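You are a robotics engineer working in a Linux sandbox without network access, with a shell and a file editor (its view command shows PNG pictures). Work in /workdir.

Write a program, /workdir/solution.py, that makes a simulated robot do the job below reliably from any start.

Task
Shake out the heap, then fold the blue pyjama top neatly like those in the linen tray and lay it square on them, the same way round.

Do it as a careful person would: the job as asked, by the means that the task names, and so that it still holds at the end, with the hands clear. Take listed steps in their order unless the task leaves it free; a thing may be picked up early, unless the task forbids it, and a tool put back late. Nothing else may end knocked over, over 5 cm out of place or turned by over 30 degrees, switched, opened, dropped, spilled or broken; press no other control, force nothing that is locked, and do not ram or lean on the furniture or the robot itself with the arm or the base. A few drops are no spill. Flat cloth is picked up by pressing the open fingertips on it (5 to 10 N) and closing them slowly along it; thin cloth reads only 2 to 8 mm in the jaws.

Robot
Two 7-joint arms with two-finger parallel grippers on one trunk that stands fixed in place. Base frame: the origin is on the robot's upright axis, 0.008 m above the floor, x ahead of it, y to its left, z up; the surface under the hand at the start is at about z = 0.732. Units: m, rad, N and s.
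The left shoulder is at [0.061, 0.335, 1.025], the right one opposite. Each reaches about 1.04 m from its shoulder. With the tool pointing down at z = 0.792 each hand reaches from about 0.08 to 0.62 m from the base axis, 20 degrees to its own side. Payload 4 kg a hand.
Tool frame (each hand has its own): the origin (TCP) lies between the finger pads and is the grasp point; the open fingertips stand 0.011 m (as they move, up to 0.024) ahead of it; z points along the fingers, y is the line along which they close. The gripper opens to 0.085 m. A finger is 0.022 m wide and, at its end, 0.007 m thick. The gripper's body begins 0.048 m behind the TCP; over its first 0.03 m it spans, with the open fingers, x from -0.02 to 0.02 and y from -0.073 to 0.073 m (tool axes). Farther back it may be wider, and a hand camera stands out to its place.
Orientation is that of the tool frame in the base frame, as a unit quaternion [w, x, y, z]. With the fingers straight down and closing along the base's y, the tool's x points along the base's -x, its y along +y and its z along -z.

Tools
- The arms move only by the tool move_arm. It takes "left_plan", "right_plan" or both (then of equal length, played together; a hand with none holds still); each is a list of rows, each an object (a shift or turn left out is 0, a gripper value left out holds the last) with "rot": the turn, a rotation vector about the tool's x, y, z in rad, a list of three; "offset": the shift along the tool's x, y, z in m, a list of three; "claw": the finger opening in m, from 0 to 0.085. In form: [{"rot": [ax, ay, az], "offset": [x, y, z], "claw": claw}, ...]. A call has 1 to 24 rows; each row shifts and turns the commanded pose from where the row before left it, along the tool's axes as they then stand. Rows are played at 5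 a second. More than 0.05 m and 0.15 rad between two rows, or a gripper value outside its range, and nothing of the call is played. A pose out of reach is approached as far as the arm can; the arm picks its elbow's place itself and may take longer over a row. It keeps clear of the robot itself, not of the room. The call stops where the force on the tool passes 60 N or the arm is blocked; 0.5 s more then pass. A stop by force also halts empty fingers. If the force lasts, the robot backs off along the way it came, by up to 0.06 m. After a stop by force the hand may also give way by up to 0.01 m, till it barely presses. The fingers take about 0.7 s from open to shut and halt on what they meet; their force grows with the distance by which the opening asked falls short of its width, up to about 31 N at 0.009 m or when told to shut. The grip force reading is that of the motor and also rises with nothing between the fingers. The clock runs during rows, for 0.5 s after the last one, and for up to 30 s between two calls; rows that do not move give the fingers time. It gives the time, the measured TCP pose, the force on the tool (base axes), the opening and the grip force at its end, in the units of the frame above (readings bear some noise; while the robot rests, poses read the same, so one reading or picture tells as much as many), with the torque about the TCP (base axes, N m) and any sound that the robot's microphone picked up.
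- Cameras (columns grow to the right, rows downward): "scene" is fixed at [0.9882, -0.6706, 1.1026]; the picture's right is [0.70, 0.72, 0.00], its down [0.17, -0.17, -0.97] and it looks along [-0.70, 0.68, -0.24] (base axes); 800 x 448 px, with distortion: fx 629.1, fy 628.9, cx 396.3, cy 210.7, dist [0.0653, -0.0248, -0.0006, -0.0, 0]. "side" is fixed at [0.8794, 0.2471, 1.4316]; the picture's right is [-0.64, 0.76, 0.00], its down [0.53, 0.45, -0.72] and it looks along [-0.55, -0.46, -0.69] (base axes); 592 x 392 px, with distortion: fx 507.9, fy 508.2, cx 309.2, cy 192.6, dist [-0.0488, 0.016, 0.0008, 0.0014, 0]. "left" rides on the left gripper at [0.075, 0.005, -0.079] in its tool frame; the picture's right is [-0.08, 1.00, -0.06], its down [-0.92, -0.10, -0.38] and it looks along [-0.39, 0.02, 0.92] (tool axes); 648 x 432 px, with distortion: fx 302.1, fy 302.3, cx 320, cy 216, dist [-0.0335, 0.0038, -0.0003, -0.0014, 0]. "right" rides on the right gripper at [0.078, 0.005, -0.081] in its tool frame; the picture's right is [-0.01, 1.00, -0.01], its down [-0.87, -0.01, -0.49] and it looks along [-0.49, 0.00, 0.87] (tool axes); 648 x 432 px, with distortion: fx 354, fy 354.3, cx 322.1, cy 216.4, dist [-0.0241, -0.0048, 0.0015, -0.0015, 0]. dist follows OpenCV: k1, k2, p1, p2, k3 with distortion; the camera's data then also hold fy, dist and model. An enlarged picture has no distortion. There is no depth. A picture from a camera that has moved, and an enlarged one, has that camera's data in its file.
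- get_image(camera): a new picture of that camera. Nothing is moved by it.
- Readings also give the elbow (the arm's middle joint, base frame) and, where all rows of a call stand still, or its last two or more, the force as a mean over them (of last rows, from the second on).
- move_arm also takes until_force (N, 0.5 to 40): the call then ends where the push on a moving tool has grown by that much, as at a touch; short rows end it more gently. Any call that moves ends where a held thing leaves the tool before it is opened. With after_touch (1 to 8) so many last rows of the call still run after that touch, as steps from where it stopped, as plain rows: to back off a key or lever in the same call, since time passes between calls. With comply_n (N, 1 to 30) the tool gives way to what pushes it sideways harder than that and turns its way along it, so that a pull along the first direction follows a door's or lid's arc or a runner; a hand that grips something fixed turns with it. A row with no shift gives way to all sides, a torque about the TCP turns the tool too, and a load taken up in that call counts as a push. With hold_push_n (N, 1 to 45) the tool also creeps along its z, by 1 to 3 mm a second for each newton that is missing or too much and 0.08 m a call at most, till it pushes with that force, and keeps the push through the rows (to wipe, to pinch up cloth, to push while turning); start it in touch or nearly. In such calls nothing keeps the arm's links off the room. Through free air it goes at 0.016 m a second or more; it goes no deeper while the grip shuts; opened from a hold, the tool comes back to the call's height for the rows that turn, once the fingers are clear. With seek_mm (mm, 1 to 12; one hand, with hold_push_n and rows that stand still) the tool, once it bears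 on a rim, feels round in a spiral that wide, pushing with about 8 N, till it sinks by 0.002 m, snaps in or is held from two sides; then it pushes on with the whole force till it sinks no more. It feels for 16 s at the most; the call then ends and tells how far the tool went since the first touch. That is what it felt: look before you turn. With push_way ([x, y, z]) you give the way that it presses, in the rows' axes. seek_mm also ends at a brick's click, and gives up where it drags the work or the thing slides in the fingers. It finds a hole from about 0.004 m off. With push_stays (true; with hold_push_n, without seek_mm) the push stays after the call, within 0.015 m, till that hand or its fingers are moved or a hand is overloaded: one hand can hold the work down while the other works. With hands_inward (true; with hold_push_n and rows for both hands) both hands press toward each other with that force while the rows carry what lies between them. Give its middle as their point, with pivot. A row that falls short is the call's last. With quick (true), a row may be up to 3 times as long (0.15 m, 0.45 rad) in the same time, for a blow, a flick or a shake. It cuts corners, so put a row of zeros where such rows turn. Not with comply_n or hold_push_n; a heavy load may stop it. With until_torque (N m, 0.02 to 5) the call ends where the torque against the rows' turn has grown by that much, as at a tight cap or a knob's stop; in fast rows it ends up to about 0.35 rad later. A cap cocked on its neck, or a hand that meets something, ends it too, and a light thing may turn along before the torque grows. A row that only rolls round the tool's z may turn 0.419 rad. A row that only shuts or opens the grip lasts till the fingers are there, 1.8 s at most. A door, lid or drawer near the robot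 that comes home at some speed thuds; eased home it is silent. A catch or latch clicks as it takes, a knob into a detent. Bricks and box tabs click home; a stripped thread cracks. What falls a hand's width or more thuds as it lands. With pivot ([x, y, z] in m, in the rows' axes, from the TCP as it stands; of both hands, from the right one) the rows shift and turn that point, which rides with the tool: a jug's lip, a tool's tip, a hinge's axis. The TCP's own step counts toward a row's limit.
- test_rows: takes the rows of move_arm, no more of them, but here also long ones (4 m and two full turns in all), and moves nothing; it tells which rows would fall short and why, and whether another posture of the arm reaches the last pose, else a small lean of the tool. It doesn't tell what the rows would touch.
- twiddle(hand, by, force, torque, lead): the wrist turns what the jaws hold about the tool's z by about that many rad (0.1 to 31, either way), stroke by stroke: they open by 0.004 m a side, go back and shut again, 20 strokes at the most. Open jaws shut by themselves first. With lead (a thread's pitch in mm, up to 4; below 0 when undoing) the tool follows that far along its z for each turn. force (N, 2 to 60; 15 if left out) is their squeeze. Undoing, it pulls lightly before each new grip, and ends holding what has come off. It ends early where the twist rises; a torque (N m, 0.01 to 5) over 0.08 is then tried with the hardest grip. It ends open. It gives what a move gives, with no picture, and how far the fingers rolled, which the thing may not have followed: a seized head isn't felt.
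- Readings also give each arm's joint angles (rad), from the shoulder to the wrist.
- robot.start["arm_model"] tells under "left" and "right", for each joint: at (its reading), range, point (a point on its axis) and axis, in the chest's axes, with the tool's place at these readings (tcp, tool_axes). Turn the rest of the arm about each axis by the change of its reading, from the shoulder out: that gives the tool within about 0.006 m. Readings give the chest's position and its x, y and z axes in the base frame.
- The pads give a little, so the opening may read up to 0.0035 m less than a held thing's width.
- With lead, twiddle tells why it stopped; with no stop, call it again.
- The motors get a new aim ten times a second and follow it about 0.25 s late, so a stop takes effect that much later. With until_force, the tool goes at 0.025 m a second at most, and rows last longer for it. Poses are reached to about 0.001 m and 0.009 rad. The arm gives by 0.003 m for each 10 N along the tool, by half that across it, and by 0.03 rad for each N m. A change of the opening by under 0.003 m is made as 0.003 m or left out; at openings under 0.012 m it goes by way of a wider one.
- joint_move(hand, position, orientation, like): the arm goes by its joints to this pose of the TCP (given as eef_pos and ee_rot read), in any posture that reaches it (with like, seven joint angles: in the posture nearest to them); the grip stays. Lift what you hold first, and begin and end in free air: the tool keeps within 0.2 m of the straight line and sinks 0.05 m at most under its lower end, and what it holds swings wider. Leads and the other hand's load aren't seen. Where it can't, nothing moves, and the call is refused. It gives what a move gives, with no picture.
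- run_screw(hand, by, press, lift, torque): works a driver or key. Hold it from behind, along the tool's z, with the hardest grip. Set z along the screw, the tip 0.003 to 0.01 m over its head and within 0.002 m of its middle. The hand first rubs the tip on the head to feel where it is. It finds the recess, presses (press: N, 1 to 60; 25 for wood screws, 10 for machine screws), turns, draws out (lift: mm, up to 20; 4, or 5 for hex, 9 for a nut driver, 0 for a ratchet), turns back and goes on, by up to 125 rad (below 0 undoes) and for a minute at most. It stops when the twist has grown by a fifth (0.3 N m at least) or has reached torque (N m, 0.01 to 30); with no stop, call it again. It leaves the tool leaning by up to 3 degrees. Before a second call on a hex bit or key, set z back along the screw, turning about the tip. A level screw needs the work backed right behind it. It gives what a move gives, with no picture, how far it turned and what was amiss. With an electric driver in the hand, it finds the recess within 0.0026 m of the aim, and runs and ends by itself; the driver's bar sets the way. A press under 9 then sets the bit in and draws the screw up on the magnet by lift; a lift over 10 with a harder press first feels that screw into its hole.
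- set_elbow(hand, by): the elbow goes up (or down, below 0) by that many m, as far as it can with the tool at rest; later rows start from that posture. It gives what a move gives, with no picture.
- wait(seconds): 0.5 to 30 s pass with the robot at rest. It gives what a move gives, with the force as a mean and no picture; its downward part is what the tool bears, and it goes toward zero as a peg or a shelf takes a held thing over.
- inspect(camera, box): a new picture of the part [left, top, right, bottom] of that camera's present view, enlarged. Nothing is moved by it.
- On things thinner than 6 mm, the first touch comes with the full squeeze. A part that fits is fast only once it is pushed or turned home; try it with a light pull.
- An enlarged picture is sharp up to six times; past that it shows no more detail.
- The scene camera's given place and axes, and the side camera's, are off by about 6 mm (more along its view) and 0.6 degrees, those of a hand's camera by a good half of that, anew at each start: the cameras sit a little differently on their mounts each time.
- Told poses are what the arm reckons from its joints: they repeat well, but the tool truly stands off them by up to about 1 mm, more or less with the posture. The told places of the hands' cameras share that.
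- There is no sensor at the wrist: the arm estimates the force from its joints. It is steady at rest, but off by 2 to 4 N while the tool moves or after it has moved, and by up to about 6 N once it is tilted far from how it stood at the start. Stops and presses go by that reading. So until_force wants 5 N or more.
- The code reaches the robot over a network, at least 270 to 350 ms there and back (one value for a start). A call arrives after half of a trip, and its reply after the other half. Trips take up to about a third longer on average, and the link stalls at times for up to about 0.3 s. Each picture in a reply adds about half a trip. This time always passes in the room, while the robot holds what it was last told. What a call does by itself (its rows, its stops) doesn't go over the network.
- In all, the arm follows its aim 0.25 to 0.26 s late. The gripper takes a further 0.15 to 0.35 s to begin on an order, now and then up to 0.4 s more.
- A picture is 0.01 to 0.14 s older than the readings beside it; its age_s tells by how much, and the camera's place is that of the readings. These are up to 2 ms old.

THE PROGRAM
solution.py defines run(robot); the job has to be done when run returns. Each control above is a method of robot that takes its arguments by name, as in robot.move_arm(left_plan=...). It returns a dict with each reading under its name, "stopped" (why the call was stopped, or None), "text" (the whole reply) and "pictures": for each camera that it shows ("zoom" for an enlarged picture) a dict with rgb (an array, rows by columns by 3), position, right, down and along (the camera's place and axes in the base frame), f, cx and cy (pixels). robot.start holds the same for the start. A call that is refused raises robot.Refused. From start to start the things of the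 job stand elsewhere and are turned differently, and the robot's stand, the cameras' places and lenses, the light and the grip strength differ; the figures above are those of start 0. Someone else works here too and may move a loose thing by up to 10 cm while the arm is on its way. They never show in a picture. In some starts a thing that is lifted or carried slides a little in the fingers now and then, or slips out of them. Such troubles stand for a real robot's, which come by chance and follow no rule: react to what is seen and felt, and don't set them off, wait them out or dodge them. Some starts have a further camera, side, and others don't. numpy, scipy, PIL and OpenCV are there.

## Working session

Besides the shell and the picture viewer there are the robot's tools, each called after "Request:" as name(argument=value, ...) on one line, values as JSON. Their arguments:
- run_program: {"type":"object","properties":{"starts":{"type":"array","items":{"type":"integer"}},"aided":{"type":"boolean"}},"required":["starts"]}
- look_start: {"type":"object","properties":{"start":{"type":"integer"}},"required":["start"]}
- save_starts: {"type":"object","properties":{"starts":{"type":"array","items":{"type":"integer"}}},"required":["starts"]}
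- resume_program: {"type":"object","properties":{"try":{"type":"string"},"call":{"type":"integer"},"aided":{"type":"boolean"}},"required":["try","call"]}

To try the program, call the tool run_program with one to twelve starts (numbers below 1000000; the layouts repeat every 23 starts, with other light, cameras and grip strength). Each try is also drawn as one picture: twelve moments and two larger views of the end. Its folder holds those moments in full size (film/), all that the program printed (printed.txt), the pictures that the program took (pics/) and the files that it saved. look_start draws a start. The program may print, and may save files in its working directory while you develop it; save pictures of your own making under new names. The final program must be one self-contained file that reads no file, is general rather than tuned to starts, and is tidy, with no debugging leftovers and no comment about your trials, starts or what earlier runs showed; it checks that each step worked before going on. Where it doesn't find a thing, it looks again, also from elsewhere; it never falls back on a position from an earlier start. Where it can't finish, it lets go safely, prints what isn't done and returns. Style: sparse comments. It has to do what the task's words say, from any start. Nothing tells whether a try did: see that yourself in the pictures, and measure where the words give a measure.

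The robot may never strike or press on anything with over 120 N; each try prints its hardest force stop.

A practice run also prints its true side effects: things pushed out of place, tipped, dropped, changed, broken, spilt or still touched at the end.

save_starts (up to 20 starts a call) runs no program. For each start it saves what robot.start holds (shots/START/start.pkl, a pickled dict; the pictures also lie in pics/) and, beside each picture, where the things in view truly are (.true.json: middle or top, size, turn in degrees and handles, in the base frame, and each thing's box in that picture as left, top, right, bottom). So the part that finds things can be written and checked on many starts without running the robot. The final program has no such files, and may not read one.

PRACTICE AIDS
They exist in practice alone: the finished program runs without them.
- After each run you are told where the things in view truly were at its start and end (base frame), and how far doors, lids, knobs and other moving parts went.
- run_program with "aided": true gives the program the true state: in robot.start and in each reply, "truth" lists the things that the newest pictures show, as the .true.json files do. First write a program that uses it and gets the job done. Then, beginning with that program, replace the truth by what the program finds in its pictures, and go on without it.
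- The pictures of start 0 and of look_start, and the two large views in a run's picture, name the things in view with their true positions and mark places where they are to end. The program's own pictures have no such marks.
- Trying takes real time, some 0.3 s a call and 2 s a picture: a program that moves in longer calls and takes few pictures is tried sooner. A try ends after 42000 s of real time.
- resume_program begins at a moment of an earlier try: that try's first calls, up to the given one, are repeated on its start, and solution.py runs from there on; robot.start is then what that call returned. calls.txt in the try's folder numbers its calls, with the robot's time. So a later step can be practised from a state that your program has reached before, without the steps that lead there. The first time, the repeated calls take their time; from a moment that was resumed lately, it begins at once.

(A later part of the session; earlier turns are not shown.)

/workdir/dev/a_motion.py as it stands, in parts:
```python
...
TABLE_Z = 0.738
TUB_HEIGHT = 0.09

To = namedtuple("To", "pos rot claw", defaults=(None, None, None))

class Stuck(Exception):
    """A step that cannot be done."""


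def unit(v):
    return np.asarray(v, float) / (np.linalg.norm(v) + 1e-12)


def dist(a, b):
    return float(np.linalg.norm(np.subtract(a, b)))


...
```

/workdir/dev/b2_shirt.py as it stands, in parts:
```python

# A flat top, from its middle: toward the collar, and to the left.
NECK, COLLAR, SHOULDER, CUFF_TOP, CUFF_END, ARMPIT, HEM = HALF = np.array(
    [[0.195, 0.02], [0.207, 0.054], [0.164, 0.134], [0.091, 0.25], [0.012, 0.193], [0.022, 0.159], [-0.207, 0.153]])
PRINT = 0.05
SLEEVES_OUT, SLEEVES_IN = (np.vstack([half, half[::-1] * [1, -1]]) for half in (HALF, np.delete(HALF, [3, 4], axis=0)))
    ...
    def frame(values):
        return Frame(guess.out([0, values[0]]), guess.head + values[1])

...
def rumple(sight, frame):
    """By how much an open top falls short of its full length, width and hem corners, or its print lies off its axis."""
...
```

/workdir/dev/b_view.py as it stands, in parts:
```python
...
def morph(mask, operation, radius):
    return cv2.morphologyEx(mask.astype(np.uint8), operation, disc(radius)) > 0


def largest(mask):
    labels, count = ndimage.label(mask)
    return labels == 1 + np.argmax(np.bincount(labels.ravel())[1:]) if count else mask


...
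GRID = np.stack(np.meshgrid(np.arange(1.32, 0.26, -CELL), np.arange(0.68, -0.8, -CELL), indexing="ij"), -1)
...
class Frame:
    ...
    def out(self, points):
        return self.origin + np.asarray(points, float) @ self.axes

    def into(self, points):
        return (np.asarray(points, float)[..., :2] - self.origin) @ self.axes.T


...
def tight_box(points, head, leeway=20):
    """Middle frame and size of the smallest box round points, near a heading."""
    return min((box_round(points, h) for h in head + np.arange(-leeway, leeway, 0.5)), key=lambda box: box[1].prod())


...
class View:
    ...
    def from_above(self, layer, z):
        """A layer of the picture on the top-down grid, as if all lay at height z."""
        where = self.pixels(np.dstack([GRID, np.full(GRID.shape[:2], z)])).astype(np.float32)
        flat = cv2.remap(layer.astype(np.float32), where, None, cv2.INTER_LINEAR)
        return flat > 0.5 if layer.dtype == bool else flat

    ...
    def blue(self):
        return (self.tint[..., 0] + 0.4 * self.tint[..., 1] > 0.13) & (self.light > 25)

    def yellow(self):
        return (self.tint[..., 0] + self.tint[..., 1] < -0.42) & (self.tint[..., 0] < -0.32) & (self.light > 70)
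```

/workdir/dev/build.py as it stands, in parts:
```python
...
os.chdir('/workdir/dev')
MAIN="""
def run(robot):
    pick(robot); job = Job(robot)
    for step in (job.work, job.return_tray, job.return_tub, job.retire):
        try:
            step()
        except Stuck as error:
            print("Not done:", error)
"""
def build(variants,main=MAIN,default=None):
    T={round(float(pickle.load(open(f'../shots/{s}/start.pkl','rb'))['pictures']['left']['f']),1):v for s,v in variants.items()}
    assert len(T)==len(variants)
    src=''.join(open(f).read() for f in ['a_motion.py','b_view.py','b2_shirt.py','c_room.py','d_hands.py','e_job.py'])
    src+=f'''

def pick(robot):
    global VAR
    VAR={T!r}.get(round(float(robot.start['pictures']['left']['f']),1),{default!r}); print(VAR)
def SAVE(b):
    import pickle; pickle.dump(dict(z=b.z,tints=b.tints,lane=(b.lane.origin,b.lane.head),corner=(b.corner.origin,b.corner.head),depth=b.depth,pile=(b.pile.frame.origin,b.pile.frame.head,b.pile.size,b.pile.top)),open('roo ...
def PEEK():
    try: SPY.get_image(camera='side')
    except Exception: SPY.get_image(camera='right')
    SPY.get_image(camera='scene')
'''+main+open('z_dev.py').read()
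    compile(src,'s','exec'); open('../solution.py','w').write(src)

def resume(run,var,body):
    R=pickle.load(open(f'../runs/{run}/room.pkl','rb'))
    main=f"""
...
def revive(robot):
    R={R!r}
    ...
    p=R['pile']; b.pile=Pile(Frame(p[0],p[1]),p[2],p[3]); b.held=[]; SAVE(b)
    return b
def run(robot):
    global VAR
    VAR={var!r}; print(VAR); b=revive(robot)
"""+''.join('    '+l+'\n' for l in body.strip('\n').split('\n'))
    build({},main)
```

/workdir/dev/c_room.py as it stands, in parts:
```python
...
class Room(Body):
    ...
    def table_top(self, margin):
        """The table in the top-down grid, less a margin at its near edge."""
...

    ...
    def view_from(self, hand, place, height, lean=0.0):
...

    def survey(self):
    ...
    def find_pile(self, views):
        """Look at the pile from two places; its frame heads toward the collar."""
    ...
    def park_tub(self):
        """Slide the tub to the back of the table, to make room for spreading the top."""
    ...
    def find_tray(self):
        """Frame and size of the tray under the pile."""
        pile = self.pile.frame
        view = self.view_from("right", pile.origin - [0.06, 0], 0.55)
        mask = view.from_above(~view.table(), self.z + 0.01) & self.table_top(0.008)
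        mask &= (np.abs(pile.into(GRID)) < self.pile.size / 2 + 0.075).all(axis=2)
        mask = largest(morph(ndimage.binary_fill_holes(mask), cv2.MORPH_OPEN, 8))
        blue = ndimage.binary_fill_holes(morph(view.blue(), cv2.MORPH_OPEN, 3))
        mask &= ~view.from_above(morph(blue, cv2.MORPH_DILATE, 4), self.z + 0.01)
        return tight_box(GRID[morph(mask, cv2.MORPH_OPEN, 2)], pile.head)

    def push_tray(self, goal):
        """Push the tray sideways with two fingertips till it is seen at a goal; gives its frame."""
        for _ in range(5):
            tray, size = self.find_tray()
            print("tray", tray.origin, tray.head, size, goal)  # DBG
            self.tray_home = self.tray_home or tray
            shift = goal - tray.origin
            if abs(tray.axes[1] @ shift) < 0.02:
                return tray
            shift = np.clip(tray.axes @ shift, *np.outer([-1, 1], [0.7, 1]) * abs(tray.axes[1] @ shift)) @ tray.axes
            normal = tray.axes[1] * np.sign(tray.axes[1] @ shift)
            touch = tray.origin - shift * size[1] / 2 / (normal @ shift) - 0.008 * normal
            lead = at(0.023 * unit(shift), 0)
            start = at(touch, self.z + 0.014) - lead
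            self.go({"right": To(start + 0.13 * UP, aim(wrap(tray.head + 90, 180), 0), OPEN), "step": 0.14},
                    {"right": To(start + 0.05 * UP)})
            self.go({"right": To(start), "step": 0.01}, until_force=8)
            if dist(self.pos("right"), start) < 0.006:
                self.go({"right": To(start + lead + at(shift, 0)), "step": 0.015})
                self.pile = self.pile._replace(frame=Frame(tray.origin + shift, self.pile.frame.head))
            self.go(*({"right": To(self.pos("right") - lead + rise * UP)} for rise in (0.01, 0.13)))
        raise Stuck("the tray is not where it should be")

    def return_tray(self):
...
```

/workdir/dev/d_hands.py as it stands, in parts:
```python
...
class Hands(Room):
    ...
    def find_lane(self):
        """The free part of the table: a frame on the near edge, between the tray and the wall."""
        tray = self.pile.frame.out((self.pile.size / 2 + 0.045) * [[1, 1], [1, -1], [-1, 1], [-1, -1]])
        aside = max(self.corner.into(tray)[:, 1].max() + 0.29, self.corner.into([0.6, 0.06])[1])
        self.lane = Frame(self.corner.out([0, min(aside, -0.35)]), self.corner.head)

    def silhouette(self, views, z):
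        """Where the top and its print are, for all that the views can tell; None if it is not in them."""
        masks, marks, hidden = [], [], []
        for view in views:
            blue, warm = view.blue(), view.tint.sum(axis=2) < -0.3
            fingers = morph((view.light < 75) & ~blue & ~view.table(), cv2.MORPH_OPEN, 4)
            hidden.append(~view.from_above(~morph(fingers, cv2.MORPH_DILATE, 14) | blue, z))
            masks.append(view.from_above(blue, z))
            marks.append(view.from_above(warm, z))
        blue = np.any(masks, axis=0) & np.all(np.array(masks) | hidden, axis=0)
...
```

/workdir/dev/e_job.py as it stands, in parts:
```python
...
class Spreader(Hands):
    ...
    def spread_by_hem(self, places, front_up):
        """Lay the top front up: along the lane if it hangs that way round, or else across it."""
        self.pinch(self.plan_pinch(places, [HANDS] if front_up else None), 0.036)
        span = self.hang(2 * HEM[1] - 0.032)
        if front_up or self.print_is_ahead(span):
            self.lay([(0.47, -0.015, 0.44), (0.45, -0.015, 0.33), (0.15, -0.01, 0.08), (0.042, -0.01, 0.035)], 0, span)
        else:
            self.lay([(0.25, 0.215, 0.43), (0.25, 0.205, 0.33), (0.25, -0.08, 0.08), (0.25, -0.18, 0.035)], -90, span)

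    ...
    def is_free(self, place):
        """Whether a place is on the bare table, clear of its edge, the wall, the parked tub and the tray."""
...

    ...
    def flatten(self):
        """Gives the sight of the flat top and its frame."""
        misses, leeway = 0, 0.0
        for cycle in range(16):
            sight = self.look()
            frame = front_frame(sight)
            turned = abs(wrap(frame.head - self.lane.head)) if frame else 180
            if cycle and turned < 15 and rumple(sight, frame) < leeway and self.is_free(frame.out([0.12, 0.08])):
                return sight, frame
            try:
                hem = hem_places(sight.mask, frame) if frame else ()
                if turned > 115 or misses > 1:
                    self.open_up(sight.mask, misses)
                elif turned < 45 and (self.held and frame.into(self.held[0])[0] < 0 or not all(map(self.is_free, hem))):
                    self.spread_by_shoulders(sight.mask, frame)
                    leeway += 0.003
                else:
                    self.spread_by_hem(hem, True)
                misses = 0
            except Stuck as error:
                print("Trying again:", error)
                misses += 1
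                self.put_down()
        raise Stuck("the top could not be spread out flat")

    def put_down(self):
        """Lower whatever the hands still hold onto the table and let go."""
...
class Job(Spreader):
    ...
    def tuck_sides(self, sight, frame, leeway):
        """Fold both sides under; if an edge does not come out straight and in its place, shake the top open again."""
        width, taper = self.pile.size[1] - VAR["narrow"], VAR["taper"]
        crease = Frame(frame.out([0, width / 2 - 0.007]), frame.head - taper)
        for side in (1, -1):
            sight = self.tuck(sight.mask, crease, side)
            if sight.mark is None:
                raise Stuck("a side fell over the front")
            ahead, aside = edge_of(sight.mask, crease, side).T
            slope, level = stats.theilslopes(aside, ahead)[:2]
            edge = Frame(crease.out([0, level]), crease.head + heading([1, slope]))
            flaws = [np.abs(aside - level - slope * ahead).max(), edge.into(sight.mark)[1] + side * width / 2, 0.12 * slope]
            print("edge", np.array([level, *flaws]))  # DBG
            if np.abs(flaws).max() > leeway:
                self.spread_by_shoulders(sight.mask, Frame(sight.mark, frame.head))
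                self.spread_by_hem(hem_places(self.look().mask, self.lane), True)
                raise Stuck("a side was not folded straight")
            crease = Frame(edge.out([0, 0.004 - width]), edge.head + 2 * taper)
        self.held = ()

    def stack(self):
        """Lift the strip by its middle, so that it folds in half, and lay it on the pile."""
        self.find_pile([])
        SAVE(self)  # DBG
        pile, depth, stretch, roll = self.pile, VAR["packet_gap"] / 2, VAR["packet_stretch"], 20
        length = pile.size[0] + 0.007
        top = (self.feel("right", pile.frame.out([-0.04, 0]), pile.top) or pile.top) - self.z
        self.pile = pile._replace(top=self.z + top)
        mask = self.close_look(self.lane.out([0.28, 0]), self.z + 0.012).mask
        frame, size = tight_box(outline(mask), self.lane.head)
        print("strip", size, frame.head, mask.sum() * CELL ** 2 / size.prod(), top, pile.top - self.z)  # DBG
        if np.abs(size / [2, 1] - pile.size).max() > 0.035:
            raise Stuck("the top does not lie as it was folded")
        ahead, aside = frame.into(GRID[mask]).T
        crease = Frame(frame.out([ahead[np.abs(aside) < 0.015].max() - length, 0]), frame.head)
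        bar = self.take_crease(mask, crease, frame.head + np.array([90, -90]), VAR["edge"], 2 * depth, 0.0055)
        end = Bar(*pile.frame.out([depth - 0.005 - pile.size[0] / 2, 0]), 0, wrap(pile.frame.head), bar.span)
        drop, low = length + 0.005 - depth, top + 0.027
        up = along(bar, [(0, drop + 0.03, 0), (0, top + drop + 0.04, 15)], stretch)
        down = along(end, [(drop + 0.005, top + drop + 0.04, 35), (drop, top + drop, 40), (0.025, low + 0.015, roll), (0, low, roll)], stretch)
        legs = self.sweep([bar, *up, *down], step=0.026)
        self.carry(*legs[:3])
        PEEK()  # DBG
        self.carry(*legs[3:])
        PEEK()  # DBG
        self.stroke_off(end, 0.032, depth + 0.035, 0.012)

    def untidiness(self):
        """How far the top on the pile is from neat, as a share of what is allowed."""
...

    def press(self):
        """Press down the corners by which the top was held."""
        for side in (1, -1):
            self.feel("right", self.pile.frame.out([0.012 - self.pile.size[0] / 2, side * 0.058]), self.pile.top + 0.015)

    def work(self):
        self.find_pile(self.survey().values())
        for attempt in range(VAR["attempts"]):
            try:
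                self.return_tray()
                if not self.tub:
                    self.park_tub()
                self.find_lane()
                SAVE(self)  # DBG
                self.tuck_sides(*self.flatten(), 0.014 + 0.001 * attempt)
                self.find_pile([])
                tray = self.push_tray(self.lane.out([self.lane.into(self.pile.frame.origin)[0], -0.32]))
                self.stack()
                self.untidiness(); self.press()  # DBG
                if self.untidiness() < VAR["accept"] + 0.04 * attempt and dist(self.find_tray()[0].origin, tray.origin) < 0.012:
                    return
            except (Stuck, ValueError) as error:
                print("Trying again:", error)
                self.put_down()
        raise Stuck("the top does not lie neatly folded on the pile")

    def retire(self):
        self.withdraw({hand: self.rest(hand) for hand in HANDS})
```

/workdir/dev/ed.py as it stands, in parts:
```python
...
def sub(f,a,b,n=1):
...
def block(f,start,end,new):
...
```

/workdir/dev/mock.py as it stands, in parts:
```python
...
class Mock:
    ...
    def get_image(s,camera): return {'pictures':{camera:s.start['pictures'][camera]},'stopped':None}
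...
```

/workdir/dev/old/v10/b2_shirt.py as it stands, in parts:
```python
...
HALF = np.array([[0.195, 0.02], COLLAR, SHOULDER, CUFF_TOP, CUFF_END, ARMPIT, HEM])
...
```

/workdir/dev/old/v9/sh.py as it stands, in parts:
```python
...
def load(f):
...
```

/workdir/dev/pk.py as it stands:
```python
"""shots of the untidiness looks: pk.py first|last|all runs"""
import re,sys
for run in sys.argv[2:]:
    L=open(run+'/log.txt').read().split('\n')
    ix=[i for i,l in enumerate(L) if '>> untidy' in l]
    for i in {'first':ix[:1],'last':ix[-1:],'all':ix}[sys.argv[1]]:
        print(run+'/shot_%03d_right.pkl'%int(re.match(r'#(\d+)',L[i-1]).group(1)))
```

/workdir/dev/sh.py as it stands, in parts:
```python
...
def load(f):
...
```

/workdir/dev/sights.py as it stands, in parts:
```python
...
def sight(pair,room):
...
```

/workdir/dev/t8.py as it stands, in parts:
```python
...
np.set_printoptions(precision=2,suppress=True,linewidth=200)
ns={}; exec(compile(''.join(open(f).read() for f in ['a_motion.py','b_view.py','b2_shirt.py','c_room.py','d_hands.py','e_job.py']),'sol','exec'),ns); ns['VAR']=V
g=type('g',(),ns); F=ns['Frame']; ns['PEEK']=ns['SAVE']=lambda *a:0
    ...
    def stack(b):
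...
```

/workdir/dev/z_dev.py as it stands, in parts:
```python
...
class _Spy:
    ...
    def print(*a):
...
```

View /workdir/view/a.jpg

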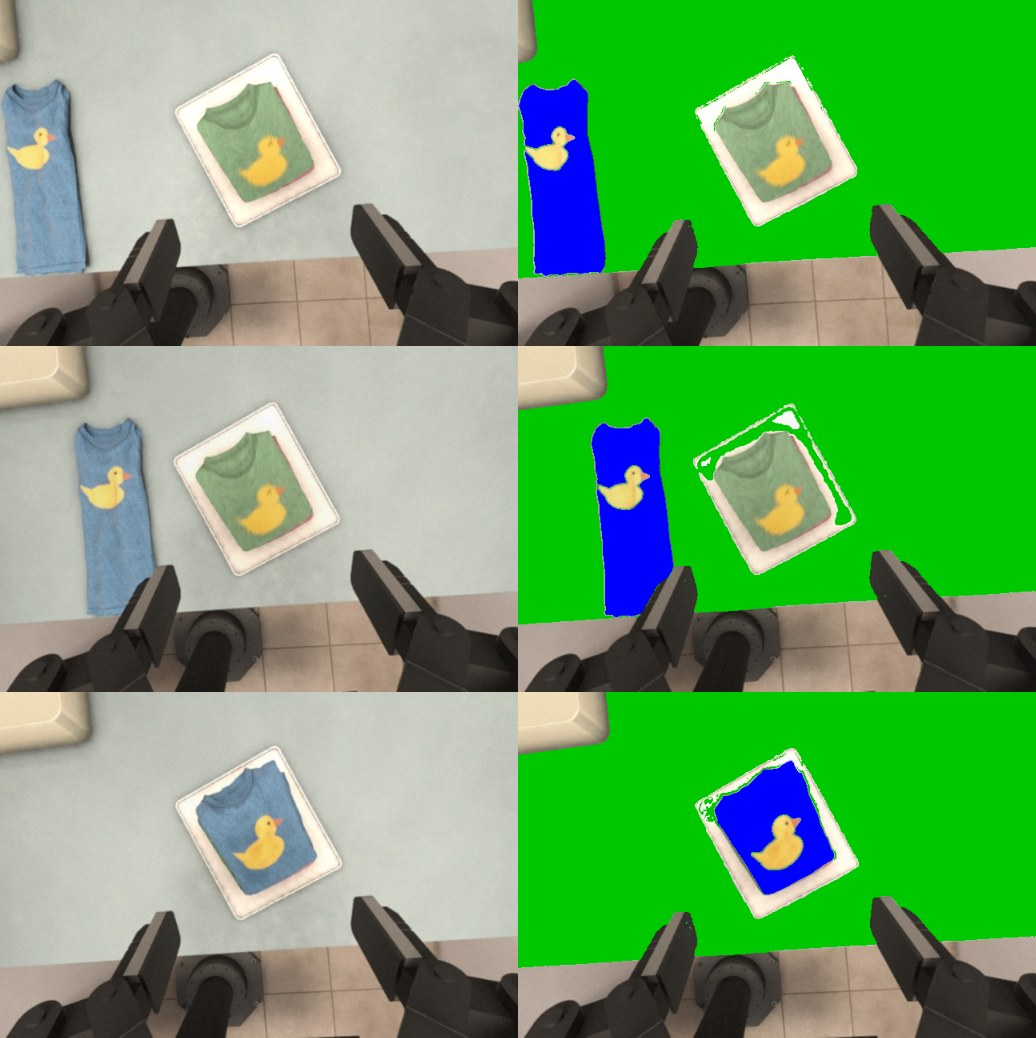

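```bash
cd /workdir/runs; for s in 4 11 14; do echo "== $s"; grep -B7 -E '>> Trying again: (the top slip|the fingers)' 017_start$s/log.txt | sed -e 's/ ey[-0-9.]* q\[[^]]*\]//g' -e 's/\[[0-9]*s\] //' -e 's/_plan//g' -e 's/push_way=\[[^]]*\]//' | cut -c1-230; done
```

```text
== 4
#47 t=137.4 move_arm left=4 right=4 | L [0.469 0.252 0.852] F[0.  0.2 0.5] w35.2 | R [ 0.469 -0.203  0.851] F[ 0.   1.5 -0.7] w35.5
#48 t=139.9 move_arm left=4 right=4 quick=True | L [0.458 0.188 1.31 ] F[-1.   0.4  0.5] w85.3 | R [ 0.457 -0.09   1.288] F[2.  0.7 0.7] w84.8
#49 t=None get_image camera=left
#50 t=None get_image camera=right
#51 t=144.3 move_arm left=9 right=9 quick=True | L [0.733 0.174 0.777] F[-1.5 -1.1  0.2] w36.0 | R [ 0.725 -0.081  0.777] F[ 0.   0.8 -0.3] w36.5
#52 t=152.6 move_arm left=6 right=6 hold_push_n=8  | L [0.735 0.171 0.765] F[-1.8 -2.1  8. ] w2.7 | R [ 0.726 -0.078  0.767] F[-1.5  2.1  7.7] w8.0
#53 t=155.2 move_arm left=8 right=8 quick=True | L [0.65  0.162 1.252] F[-0.9  0.8 -0.2] w2.7 | R [ 0.646 -0.123  1.252] F[2.6 2.5 0.6] w0.0
   >> Trying again: the top slipped from the fingers
--
#105 t=321.9 move_arm left=4 right=4 quick=True | L [0.458 0.188 1.31 ] F[-0.9  1.6  0.4] w85.3 | R [ 0.459 -0.089  1.286] F[1.  1.4 1.2] w84.8
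#106 t=None get_image camera=left
#107 t=None get_image camera=right
#108 t=327.1 move_arm left=9 right=9 quick=True | L [0.425 0.168 0.777] F[0.5 0.9 0.5] w36.5 | R [ 0.43  -0.052  0.776] F[0.7 1.  0.1] w36.0
#109 t=335.4 move_arm left=6 right=6 hold_push_n=8  | L [0.425 0.167 0.766] F[-2.1  0.   8.1] w8.5 | R [ 0.431 -0.05   0.766] F[-0.8  1.6  9.3] w3.5
#110 t=337.2 move_arm left=10 right=10 quick=True | L [0.462 0.167 0.952] F[-1.3  0.5  0.8] w0.0 | R [ 0.466 -0.065  0.951] F[0.2 1.2 1.4] w3.5
      !! stopped in row 4 (left hand): the held thing left the tool; the commanded pose is now the measured one
   >> Trying again: the top slipped from the fingers
== 11
#39 t=105.5 move_arm left=4 right=4 quick=True | L [0.461 0.199 1.3  ] F[ 1.4 -0.3 -1. ] w85.2 | R [ 0.449 -0.084  1.283] F[0.5 0.6 1. ] w84.8
#40 t=None get_image camera=left
#41 t=None get_image camera=right
#42 t=110.2 move_arm left=9 right=9 quick=True | L [0.781 0.077 0.772] F[ 0.5 -0.7  0.5] w50.4 | R [ 0.467 -0.14   0.773] F[ 0.1 -1.9  1.5] w50.0
#43 t=119.3 move_arm left=7 right=7 hold_push_n=8  | L [0.784 0.074 0.765] F[-0.6 -2.5  8.2] w6.4 | R [ 0.467 -0.141  0.766] F[ 1.3 -1.5  7.8] w8.0
#44 t=121.3 move_arm left=8 right=8 quick=True | L [0.77  0.1   0.925] F[ 1.  -0.4 -0.5] w4.0 | R [ 0.481 -0.152  0.929] F[ 1.  -0.9  0.1] w0.0
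      !! stopped in row 3 (right hand): the held thing left the tool; the commanded pose is now the measured one
   >> Trying again: the top slipped from the fingers
--
#143 t=452.2 move_arm left=21 right=21 | L [0.785 0.105 0.801] F[-0.4 -2.9 -0.7] w4.4 | R [ 0.776 -0.002  0.802] F[-1.2  2.2  0.2] w2.0
#144 t=454.6 move_arm left=4 right=4 | L [0.778 0.12  0.868] F[ 0.7  0.  -1.5] w35.2 | R [ 0.768 -0.017  0.868] F[ 0.1 -1.   1.4] w35.2
#145 t=458.1 move_arm left=4 right=4 quick=True | L [0.462 0.199 1.301] F[-0.2  0.3  0.8] w85.2 | R [ 0.449 -0.081  1.283] F[0.3 0.1 0.8] w85.2
#146 t=None get_image camera=left
#147 t=None get_image camera=right
#148 t=463.2 move_arm left=9 right=9 quick=True | L [0.412 0.158 0.772] F[ 0.4 -1.1  0.7] w36.0 | R [ 0.399 -0.008  0.773] F[ 1.3 -1.   2. ] w36.4
#149 t=466.7 move_arm left=6 right=6 hold_push_n=8  | L [0.412 0.157 0.762] F[ 0.1 -1.1  7.3] w2.0 | R [ 0.399 -0.008  0.761] F[-1.5 -1.4  7.8] w0.0
   >> Trying again: the fingers caught no cloth
== 14
#29 t=74.0 move_arm left=3 right=3 quick=True | L [0.503 0.227 1.297] F[-1.7 -0.5  4.6] w85.2 | R [ 0.475 -0.044  1.286] F[-1.   3.  -1.1] w85.2
#30 t=None get_image camera=left
#31 t=None get_image camera=right
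#32 t=79.0 move_arm left=9 right=9 quick=True | L [0.558 0.322 1.231] F[-2.2 -0.8  1.6] w85.2 | R [ 0.689 -0.07   0.772] F[-0.5  2.3  4. ] w50.4
#33 t=88.1 move_arm right=7 hold_push_n=8  | R [ 0.691 -0.069  0.764] F[-0.1  2.8  8.3] w8.4
#34 t=89.8 move_arm right=17 quick=True | R [ 0.688 -0.07   1.021] F[-0.1  0.  -0.8] w0.0
      !! stopped in row 4 (right hand): the held thing left the tool; the commanded pose is now the measured one
   >> Trying again: the top slipped from the fingers
```

```bash
cd /workdir/runs; python3 - <<'E'
import re,glob
rows=[]
for f in sorted(glob.glob('01[3-7]_start*/log.txt')):
    L=[l for l in open(f).read().split('\n') if l.startswith('#')]
    for i,l in enumerate(L[:-2]):
        if 'hold_push' in l and 'hold_push' not in L[i+1]:
            w=dict(re.findall(r'\| ([LR]) [^|]*? w([-\d.]+)',l))
            w2=dict(re.findall(r'\| ([LR]) [^|]*? w([-\d.]+)',L[i+1]))
            w3=dict(re.findall(r'\| ([LR]) [^|]*? w([-\d.]+)',L[i+2]))
            for h in w:
                a,b,c=float(w[h]),float(w2.get(h,99)),float(w3.get(h,99))
                if a>0.8: rows.append((a,b,c,f[:-8],l.split()[0]))
import numpy as np
A=np.array([r[:3] for r in rows])
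for lo,hi in [(0,2.5),(2.5,4),(4,5),(5,6),(6,7),(7,7.8),(7.8,9),(9,11),(11,30)]:
    m=(A[:,0]>=lo)&(A[:,0]<hi); print(lo,hi,m.sum(),(A[m,1]<.8).sum(),(A[m,2]<.8).sum())
for r in rows:
    if min(r[1:3])<.8: print(r)
E
```

```text
0 2.5 33 0 1
2.5 4 267 0 0
4 5 198 0 0
5 6 77 0 0
6 7 103 0 0
7 7.8 70 1 0
7.8 9 36 4 0
9 11 5 0 0
11 30 8 0 0
(7.6, 0.0, 85.2, '014_start1', '#35')
(1.7, 1.2, 0.0, '015_start17', '#101')
(8.0, 0.0, 85.2, '017_start11', '#43')
(8.4, 0.0, 34.8, '017_start14', '#33')
(8.0, 0.0, 85.3, '017_start4', '#52')
(8.5, 0.0, 85.3, '017_start4', '#109')
```

```bash
cd /workdir/dev; python3 - <<'E'
from sh import *
import subprocess
f=subprocess.check_output('python3 pk.py last ../runs/017_start9',shell=True,text=True).split()[0]
p,t,r=load(f)
for k,v in t.items(): print(k,v)
E
ls ../runs/017_start9 | grep -v shot_; ls ../runs/017_start9/pics | tail -8; ls ../runs/017_start9/film; cat ../runs/017_start9/pics/$(ls ../runs/017_start9/pics | grep json | tail -1); tail -5 ../runs/017_start9/calls.txt
```

```text
blue pyjama top {'name': 'blue pyjama top', 'centre': [0.598, -0.259, 0.799], 'corners': [[0.733, -0.311, 0.784], [0.663, -0.14, 0.79], [0.475, -0.22, 0.794], [0.544, -0.373, 0.791]], 'top_z': 0.822, 'own_corners': [[0.656, -0.182, 0.794], [0.691, -0.254, 0.797], [0.628, -0.221, 0.799], [0.642, -0.258, 0.796]], 'lies_open': 0.28, 'neck': [0.705, -0.224, 0.786]}
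folded green pyjama top {'name': 'folded green pyjama top', 'centre': [0.603, -0.257, 0.774], 'size': [0.189, 0.229, 0.021], 'yaw': -69.0, 'tilt': 0, 'foot_top_z': [0.764, 0.785]}
folded pink pyjama top {'name': 'folded pink pyjama top', 'centre': [0.603, -0.269, 0.753], 'size': [0.189, 0.229, 0.021], 'yaw': -71.0, 'tilt': 0, 'foot_top_z': [0.741, 0.765]}
linen tray {'name': 'linen tray', 'centre': [0.603, -0.262, 0.743], 'size': [0.26, 0.3, 0.011], 'yaw': -70.0, 'tilt': 0, 'foot_top_z': [0.738, 0.749]}
calls.txt
film
film.png
log.txt
pics
printed.txt
room.pkl
solution.py
235_left.json
235_left.png
237_left.json
237_left.png
245_left.json
245_left.png
247_left.json
247_left.png
00_0s.png
01_33s.png
02_63s.png
03_88s.png
04_115s.png
05_150s.png
06_200s.png
07_253s.png
08_325s.png
09_407s.png
10_461s.png
11_549s.png
{"position": [0.7397, 0.2264, 1.288], "right": [-0.0954, -0.9944, 0.0468], "down": [-0.9857, 0.0878, -0.1441], "along": [0.1392, -0.0599, -0.9885], "f": 280.0, "cx": 325.6, "cy": 213.9, "fy": 279.0, "dist": [-0.0282, 0.0189, 0.0009, -0.0005, 0], "model": "radial", "age_s": 0.07}205 543.8 s move_arm
206 544.1 s get_image
207 546.3 s move_arm
208 546.6 s get_image
209 548.9 s move_arm
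```

```bash
cd /workdir/dev; mkdir -p old/v12; cp *.py old/v12/; cat ed.py; python3 - <<'E'
import re
def rep(f,a,b):
    s=open(f).read(); assert s.count(a)==1,(f,a,s.count(a)); open(f,'w').write(s.replace(a,b))
s=open('c_room.py').read()
a=s[s.index('        pile = self.pile.frame\n        view = self.view_from("right", pile.origin - [0.06'):s.index('    def push_tray')]
rep('c_room.py',a,'''        tray = self.pile.frame
        view = self.view_from("right", tray.origin - [0.06, 0], 0.55)
        table = view.table() & (view.light < 1.1 * np.percentile(view.light, 80))
        things = view.from_above(~table, self.z + 0.01) & self.table_top(0.008)
        top = ndimage.binary_fill_holes(morph(view.blue() | view.yellow(), cv2.MORPH_OPEN, 3))
        bare = ~view.from_above(morph(top, cv2.MORPH_DILATE, 4), self.z + 0.01)
        for _ in range(3):
            mask = things & (np.abs(tray.into(GRID)) < self.pile.size / 2 + 0.075).all(axis=2)
            mask = largest(morph(ndimage.binary_fill_holes(mask), cv2.MORPH_OPEN, 8)) & bare
            tray, size = tight_box(GRID[morph(mask, cv2.MORPH_OPEN, 2)], self.pile.frame.head)
        return tray, size

''')
E
python3 t18.py t ../runs/017_start{0,1,2,3,5,6,7,9,13,14} ../runs/015_start* 2>&1 | cut -c1-200
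```

```text
import re
def sub(f,a,b,n=1):
    s=open(f).read(); assert s.count(a)>=1,(f,a); assert n==0 or s.count(a)==n,(f,a,s.count(a)); open(f,'w').write(s.replace(a,b))
def block(f,start,end,new):
    s=open(f).read(); i=s.index(start); j=s.index(end,i+1) if end else len(s); open(f,'w').write(s[:i]+new+s[j:])
_start0 | tray [ 0.    -0.002] 0 [0.304 0.264] | tray [-0.    -0.002] 0 [0.305 0.265] | tray [-0.001 -0.001] 1 [0.305 0.265]
_start1 | tray [-0.004 -0.   ] 1 [0.304 0.265] | tray [-0.003 -0.   ] 0 [0.305 0.266] | tray [-0.004 -0.   ] -0 [0.305 0.265]
_start2 | tray [-0.004  0.005] 0 [0.301 0.262] | tray [-0.004  0.005] 0 [0.302 0.263] | tray [-0.004  0.006] 0 [0.302 0.262]
_start3 | tray [-0.001  0.002] -1 [0.306 0.266] | tray [-0.001  0.002] -1 [0.308 0.267] | tray [-0.002  0.002] -1 [0.307 0.267]
_start5 | tray [ 0.004 -0.003] -0 [0.299 0.259] | tray [ 0.002 -0.002] -0 [0.298 0.257] | tray [ 0.004 -0.003] -0 [0.3   0.259]
_start6 | tray [0.001 0.005] -0 [0.301 0.261] | tray [0.001 0.005] -0 [0.302 0.262] | tray [0.002 0.005] -0 [0.301 0.261]
_start7 | tray [-0.001 -0.007] -2 [0.301 0.262] | tray [-0.    -0.007] -2 [0.302 0.263] | tray [-0.001 -0.006] -2 [0.303 0.263]
_start9 | tray [-0.001 -0.   ] -1 [0.305 0.265] | tray [-0.001 -0.   ] -1 [0.306 0.265] | tray [-0.002  0.005] -1 [0.306 0.266]
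start13 | tray [-0.001  0.002] 0 [0.304 0.265] | tray [-0.001  0.002] 0 [0.305 0.266] | tray [-0.     0.002] 0 [0.305 0.266]
start14 | tray [-0.005 -0.002] -1 [0.308 0.269] | tray [-0.005 -0.002] -1 [0.309 0.269] | tray [-0.005 -0.002] -1 [0.309 0.269]
start10 | tray [-0.001 -0.007] -1 [0.303 0.262] | tray [-0.001 -0.007] -1 [0.303 0.263] | tray [-0.001 -0.007] -1 [0.303 0.263]
start11
start12 | tray [-0.004  0.001] -0 [0.305 0.266] | tray [-0.007 -0.003] -1 [0.306 0.267] | tray [-0.006 -0.003] -1 [0.306 0.266]
start13 | tray [-0.001  0.002] 1 [0.304 0.264] | tray [-0.001  0.002] 0 [0.305 0.266] | tray [-0.     0.002] -0 [0.305 0.265]
start14 | tray [-0.006 -0.002] -2 [0.309 0.268] | tray [-0.006 -0.002] -2 [0.308 0.268] | tray [-0.006 -0.002] -2 [0.308 0.268]
start15 | tray [ 0.001 -0.   ] -0 [0.305 0.265] | tray [ 0.001 -0.001] -0 [0.307 0.266] | tray [ 0.001 -0.001] -1 [0.306 0.266]
start16 | tray [0.004 0.003] 0 [0.304 0.264] | tray [0.004 0.003] 0 [0.305 0.264] | tray [0.004 0.003] -1 [0.306 0.265]
start17 | tray [-0.008 -0.005] -1 [0.301 0.262] | tray [-0.007 -0.006] -1 [0.302 0.263] | tray [-0.007 -0.006] -2 [0.302 0.262]
start18 | tray [-0.002  0.002] -0 [0.303 0.264] | tray [-0.002  0.003] -0 [0.303 0.264] | tray [-0.004  0.004] -0 [0.304 0.264]
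start19 | tray [-0.002 -0.001] 0 [0.306 0.266] | tray [-0.002 -0.002] 0 [0.307 0.267] | tray [-0.001 -0.002] 0 [0.306 0.267]
_start8 | tray [ 0.002 -0.   ] -0 [0.304 0.265] | tray [ 0.001 -0.001] -0 [0.305 0.265] | tray [ 0.002 -0.   ] -0 [0.305 0.265]
_start9
```

```bash
cd /workdir/dev; python3 - <<'E'
from ed import *
f='e_job.py'
sub(f,'''            if cycle and turned < 15 and rumple(sight, frame) < leeway and self.is_free(frame.out([0.12, 0.08])):
                return sight, frame
''','''            by_hem = frame and self.held and frame.into(self.held[0])[0] < 0
            smoothed = leeway > (0.007 if by_hem else 0)
            if smoothed and turned < 15 and rumple(sight, frame) < leeway and self.is_free(frame.out([0.12, 0.08])):
                return sight, frame
''')
sub(f,'''(self.held and frame.into(self.held[0])[0] < 0 or not all(map(self.is_free, hem)))''','''(by_hem or not all(map(self.is_free, hem)))''')
sub(f,'for cycle in range(16):','for _ in range(16):')
sub(f,'[(0.25, 0.215, 0.43), (0.25, 0.205, 0.33)','[(0.25, 0.205, 0.43), (0.25, 0.2, 0.33)')
sub(f,'''        width, taper = self.pile.size[1] - VAR["narrow"], VAR["taper"]
''','''        width, taper = self.pile.size[1] - 0.018, 1
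''')
sub(f,'''            flaws = [np.abs(aside - level - slope * ahead).max(), edge.into(sight.mark)[1] + side * width / 2, 0.12 * slope]
''','''            bulge, offset = np.abs(aside - level - slope * ahead).max(), edge.into(sight.mark)[1] + side * width / 2
            flaws = [bulge, 0.75 * offset, 0.12 * slope]
''')
sub(f,'VAR["packet_gap"] / 2, VAR["packet_stretch"], 20','0.0275, 0.014, 20')
sub(f,'VAR["edge"]','0.03')
block(f,'    def press(self):','    def retire','''    def work(self):
        self.find_pile(self.survey().values())
        limit = 0.9
        for attempt in range(ATTEMPTS):
            try:
                self.return_tray()
                if not self.tub:
                    self.park_tub()
                self.find_lane()
                SAVE(self)  # DBG
                self.tuck_sides(*self.flatten(), 0.014 + 0.001 * attempt)
                self.find_pile([])
                tray = self.push_tray(self.lane.out([self.lane.into(self.pile.frame.origin)[0], -0.32]))
                self.stack()
                if self.untidiness() < limit and dist(self.find_tray()[0].origin, tray.origin) < 0.012:
                    return
                print("Trying again: the top does not lie neatly on the pile")
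                limit += 0.05
            except FAILURES as error:
                print("Trying again:", error)
                self.put_down()
        raise Stuck("the top does not lie neatly folded on the pile")

''')
s=open(f).read().replace('        PEEK()  # DBG\n','',2); open(f,'w').write(s)
sub('a_motion.py','''TUB_HEIGHT = 0.09
''','''TUB_HEIGHT = 0.09
ATTEMPTS = 8
''')
sub('a_motion.py','''    """A step that cannot be done."""

''','''    """A step that cannot be done."""


# The last two come from measuring a thing of which a picture shows too little.
FAILURES = (Stuck, ValueError, IndexError)

''')
sub('b2_shirt.py','''NECK, COLLAR, SHOULDER, CUFF_TOP, CUFF_END, ARMPIT, HEM = HALF = np.array(
    [[0.195, 0.02], [0.207, 0.054], [0.164, 0.134], [0.091, 0.25], [0.012, 0.193], [0.022, 0.159], [-0.207, 0.153]])
''','''HALF = np.array([[0.195, 0.02], [0.207, 0.054], [0.164, 0.134], [0.091, 0.25], [0.012, 0.193], [0.022, 0.159], [-0.207, 0.153]])
COLLAR, SHOULDER, HEM = HALF[[1, 2, 6]]
''')
sub('b2_shirt.py','# A flat top, from its middle: toward the collar, and to the left.','# The left half of a flat top, neck to hem, from its middle: toward the collar, and to the left.')
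block('build.py','MAIN="""','def resume','''MAIN="""

def run(robot):
    job = Job(robot)
    for step in (job.work, job.return_tray, job.return_tub, job.retire):
        try:
            step()
        except FAILURES as error:
            print("Not done:", error)
"""
def source():
    return ''.join(open(f).read() for f in ['a_motion.py','b_view.py','b2_shirt.py','c_room.py','d_hands.py','e_job.py'])
def final():
    src=''.join(l for l in (source()+MAIN).splitlines(True) if not l.rstrip().endswith('# DBG'))
    compile(src,'s','exec'); assert 'VAR' not in src and 'DBG' not in src; open('../solution.py','w').write(src)
def build(main=MAIN,attempts=3):
    src=source().replace('ATTEMPTS = 8','ATTEMPTS = %d'%attempts)
    src+=\'\'\'

def SAVE(b):
    import pickle; pickle.dump(dict(z=b.z,tints=b.tints,lane=(b.lane.origin,b.lane.head),corner=(b.corner.origin,b.corner.head),depth=b.depth,pile=(b.pile.frame.origin,b.pile.frame.head,b.pile.size,b.pile.top)),open('room.pkl','wb'))
def PEEK():
    try: SPY.get_image(camera='side')
    except Exception: SPY.get_image(camera='right')
    SPY.get_image(camera='scene')
\'\'\'+main+open('z_dev.py').read()
    compile(src,'s','exec'); open('../solution.py','w').write(src)

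''')
sub('build.py','def resume(run,var,body):','def resume(run,body):')
sub('build.py','''    global VAR
    VAR={var!r}; print(VAR); b=revive(robot)''','''    b=revive(robot)''')
sub('build.py','build({},main)','build(main)')
E
python3 -c "from build import *; final()"; cd ..; wc solution.py; python3 -m pyflakes solution.py 2>&1 | head; awk '{ if (length($0)>125) print FILENAME": "FNR": "length($0)}' solution.py | wc -l; cat dev/t8.py dev/mock.py
```

```text
 1210  7172 60915 solution.py
python3.13: No module named pyflakes
10
from mock import *
from x5 import V
import time,traceback,collections
np.set_printoptions(precision=2,suppress=True,linewidth=200)
ns={}; exec(compile(''.join(open(f).read() for f in ['a_motion.py','b_view.py','b2_shirt.py','c_room.py','d_hands.py','e_job.py']),'sol','exec'),ns); ns['VAR']=V
g=type('g',(),ns); F=ns['Frame']; ns['PEEK']=ns['SAVE']=lambda *a:0
ns['print']=lambda *a: print('  ',*a) if a[0]=='BARRED' else 0
def rect(fr,a,c): return g.Sight(g.filled(fr.out(np.array([[1,1],[1,-1],[-1,-1],[-1,1]])*[a/2,c/2])),None)
def attempt(name,st,f):
    b=make(ns,'Job',st); log=[]; go=b.go; b.tub=F(b.lane.out([.47,0]),b.lane.head),np.array([.25,.32]); b.look=lambda: 0
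    def go2(*l,**o):
        r=go(*l,**o)
        if b.width('left')<.01 and b.width('right')<.01:
            bar=b.bar(); log.append(' '.join('%s%4d,%3d,%3d'%(h[0],g.wrap(g.yaw_of(b.rot(h))-bar.head),*np.degrees(np.arcsin([b.rot(h)[:2,2]@g.way(bar.head+a) for a in(90,0)]))) for h in g.HANDS))
        return r
    b.go=go2
    try: f(b); b.go=go; g.Job.look(b)
    except ns['Stuck'] as e:
        print(name,st,e,[(f.name,f.lineno) for f in traceback.extract_tb(sys.exc_info()[2])][2:-1],b.joints('left'),b.joints('right'))
    if len(sys.argv)>2: print(name,'%2d'%st,' |'.join(log))
which=sys.argv[1]
for st in ROOMS:
    lane=make(ns,'Job',st).lane; fr=F(lane.out([.235,0]),lane.head); m=g.filled(fr.out(g.SLEEVES_OUT))
    if 't' in which:
        for side in (1,-1): attempt(f'tuck{side:2d}',st,lambda b:b.tuck(m,F(fr.out([0,.09*side]),fr.head),side))
    def stack(b):
        def ft(): b.withdraw({"right": b.eye("right", g.at(b.pile.frame.origin - [0.06, 0], b.z + 0.55))}); return b.pile.frame,[.3,.26]
        b.find_tray=ft; b.find_pile=lambda v:0; b.silhouette=lambda *a:rect(fr,.43,.158)
        b.push_tray(b.lane.out([b.lane.into(b.pile.frame.origin)[0], -0.32])); b.stack(); b.close_look(b.pile.frame.origin,0); b.press(); b.close_look(b.pile.frame.origin,0); b.return_tray(); g.Job.look(b); b.trail(b.pile.frame.origin,.08)
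    def tub(b):
        c=[F([.64,b.corner.out([.3,-.37])[1]],8)]; b.tub=None
        b.tub_in=lambda v:(F(c[0].out([.125,.16]),c[0].head),np.array([.25,.32])); S=b.slide_tub
        def sl(a,goal): c[0]=goal; S(a,goal)
        b.slide_tub=sl; b.park_tub(); print(st,b.lane.into(b.tub[0].origin)); b.return_tub(); b.retire()
    if 'b' in which: attempt('tub',st,tub)
    if 's' in which:
        attempt('sh',st,lambda b:b.spread_by_shoulders(m,F(fr.out([.05,0]),fr.head)))
        attempt('shstrip',st,lambda b:b.spread_by_shoulders(rect(fr,.43,.168).mask,F(fr.out([.05,0]),fr.head)))
    if 'p' in which: attempt('stack',st,stack)
    if 'h' in which:
        attempt('hemside',st,lambda b:b.spread_by_hem(lane.out([[.11,-.2],[.39,-.2]]),True))
        attempt('hemnear',st,lambda b:b.spread_by_hem(lane.out([[.04,.14],[.04,-.14]]),True))
        def far(b,k): b.print_is_ahead=lambda s,f=b.print_is_ahead:(f(s),k)[1]; b.spread_by_hem(lane.out([[.38,.11],[.38,-.17]]),False)
        for k in(0,1): attempt(f'hemfar{k}',st,lambda b:far(b,k))
"""Kinematic stand-in for the robot: renders a flat scene; catches code errors and reach problems."""
import numpy as np, cv2, pickle, sys
from scipy.spatial.transform import Rotation
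import vis0
class Mock:
    class Refused(Exception): pass
    def __init__(s,ns,start,corner):
        s.ns=ns; s.start=pickle.load(open(f'/workdir/shots/{start}/start.pkl','rb')); s.things=vis0.truth(start)
        s.arms={h:ns['Arm'](s.start,h) for h in ns['HANDS']}; s.q={h:np.array(s.start[h+'_joint angles']) for h in s.arms}
        s.w={h:0.085 for h in s.arms}; s.t=0; s.start['stopped']=None
    def state(s,stopped=None):
        r={'stopped':stopped,'time':s.t,'text':''}
        for h,a in s.arms.items():
            p,R,P,_=a.forward(s.q[h])
            r.update({h+'_eef_pos':p,h+'_ee_rot':np.roll(Rotation.from_matrix(R).as_quat(),1),h+'_width':max(s.w[h],.003),h+'_joint angles':s.q[h],h+'_contact_force':[0,0,0],h+'_elbow':P[3]})
        return r
    def joint_move(s,hand,position,orientation,like):
        s.q[hand]=np.array(like); return s.state()
    def get_image(s,camera): return {'pictures':{camera:s.start['pictures'][camera]},'stopped':None}
    def move_arm(s,**k):
        for h,a in s.arms.items():
            p,R,_,_=a.forward(s.q[h]); plan=k.get(h+'_plan',[]); assert len(plan)<=24
            for row in plan:
                m=3 if k.get('quick') else 1
                assert np.linalg.norm(row['offset'])<=.05*m and np.linalg.norm(row['rot'])<=.15*m,row
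                p=p+R@row['offset'];R=R@s.ns['turn'](row['rot']); s.q[h],e=a.solve(s.q[h],p,R); s.w[h]=row.get('claw',s.w[h])
        s.t+=0.9+0.2*max(len(k.get(h+'_plan',[])) for h in s.arms)
        return s.state()
ROOMS=list(range(8,20))
def make(ns,cls,st):
    m=Mock(ns,st,None); b=ns[cls](m); F=ns['Frame']; R=pickle.load(open(f'/workdir/runs/009_start{st}/room.pkl','rb'))
    b.corner=F(*R['corner']); b.depth=.8
    p=R['pile']; b.z=R['z']; b.pile=ns['Pile'](F(p[0],p[1]),p[2],p[3])
    for h,y in (('right',-.25),('left',.2)): b.unwind(h,*b.eye(h,[.56,y,1.45],12)[:2])
    b.find_lane(); b.silhouette=lambda *a:1; b.view=lambda h:None; b.look(); return b
```

```bash
cd /workdir/dev; sed -i -e '/^from x5 import V/d' -e "s/; ns\['VAR'\]=V//" -e 's/ b.press();//' t8.py; time python3 t8.py phs 2>&1 | tail; python3 -c "from build import *; build(attempts=3)"; df -h /workdir | tail -1; du -sh /workdir/runs
```

```text
   BARRED the wall or the tub 7
   BARRED the wall or the tub 7
   BARRED the wall or the tub 7
/dev/vda        252G  4.1G   78G   5% /
2.6G	/workdir/runs
real	0m46.379s
user	0m44.039s
sys	0m2.523s
```

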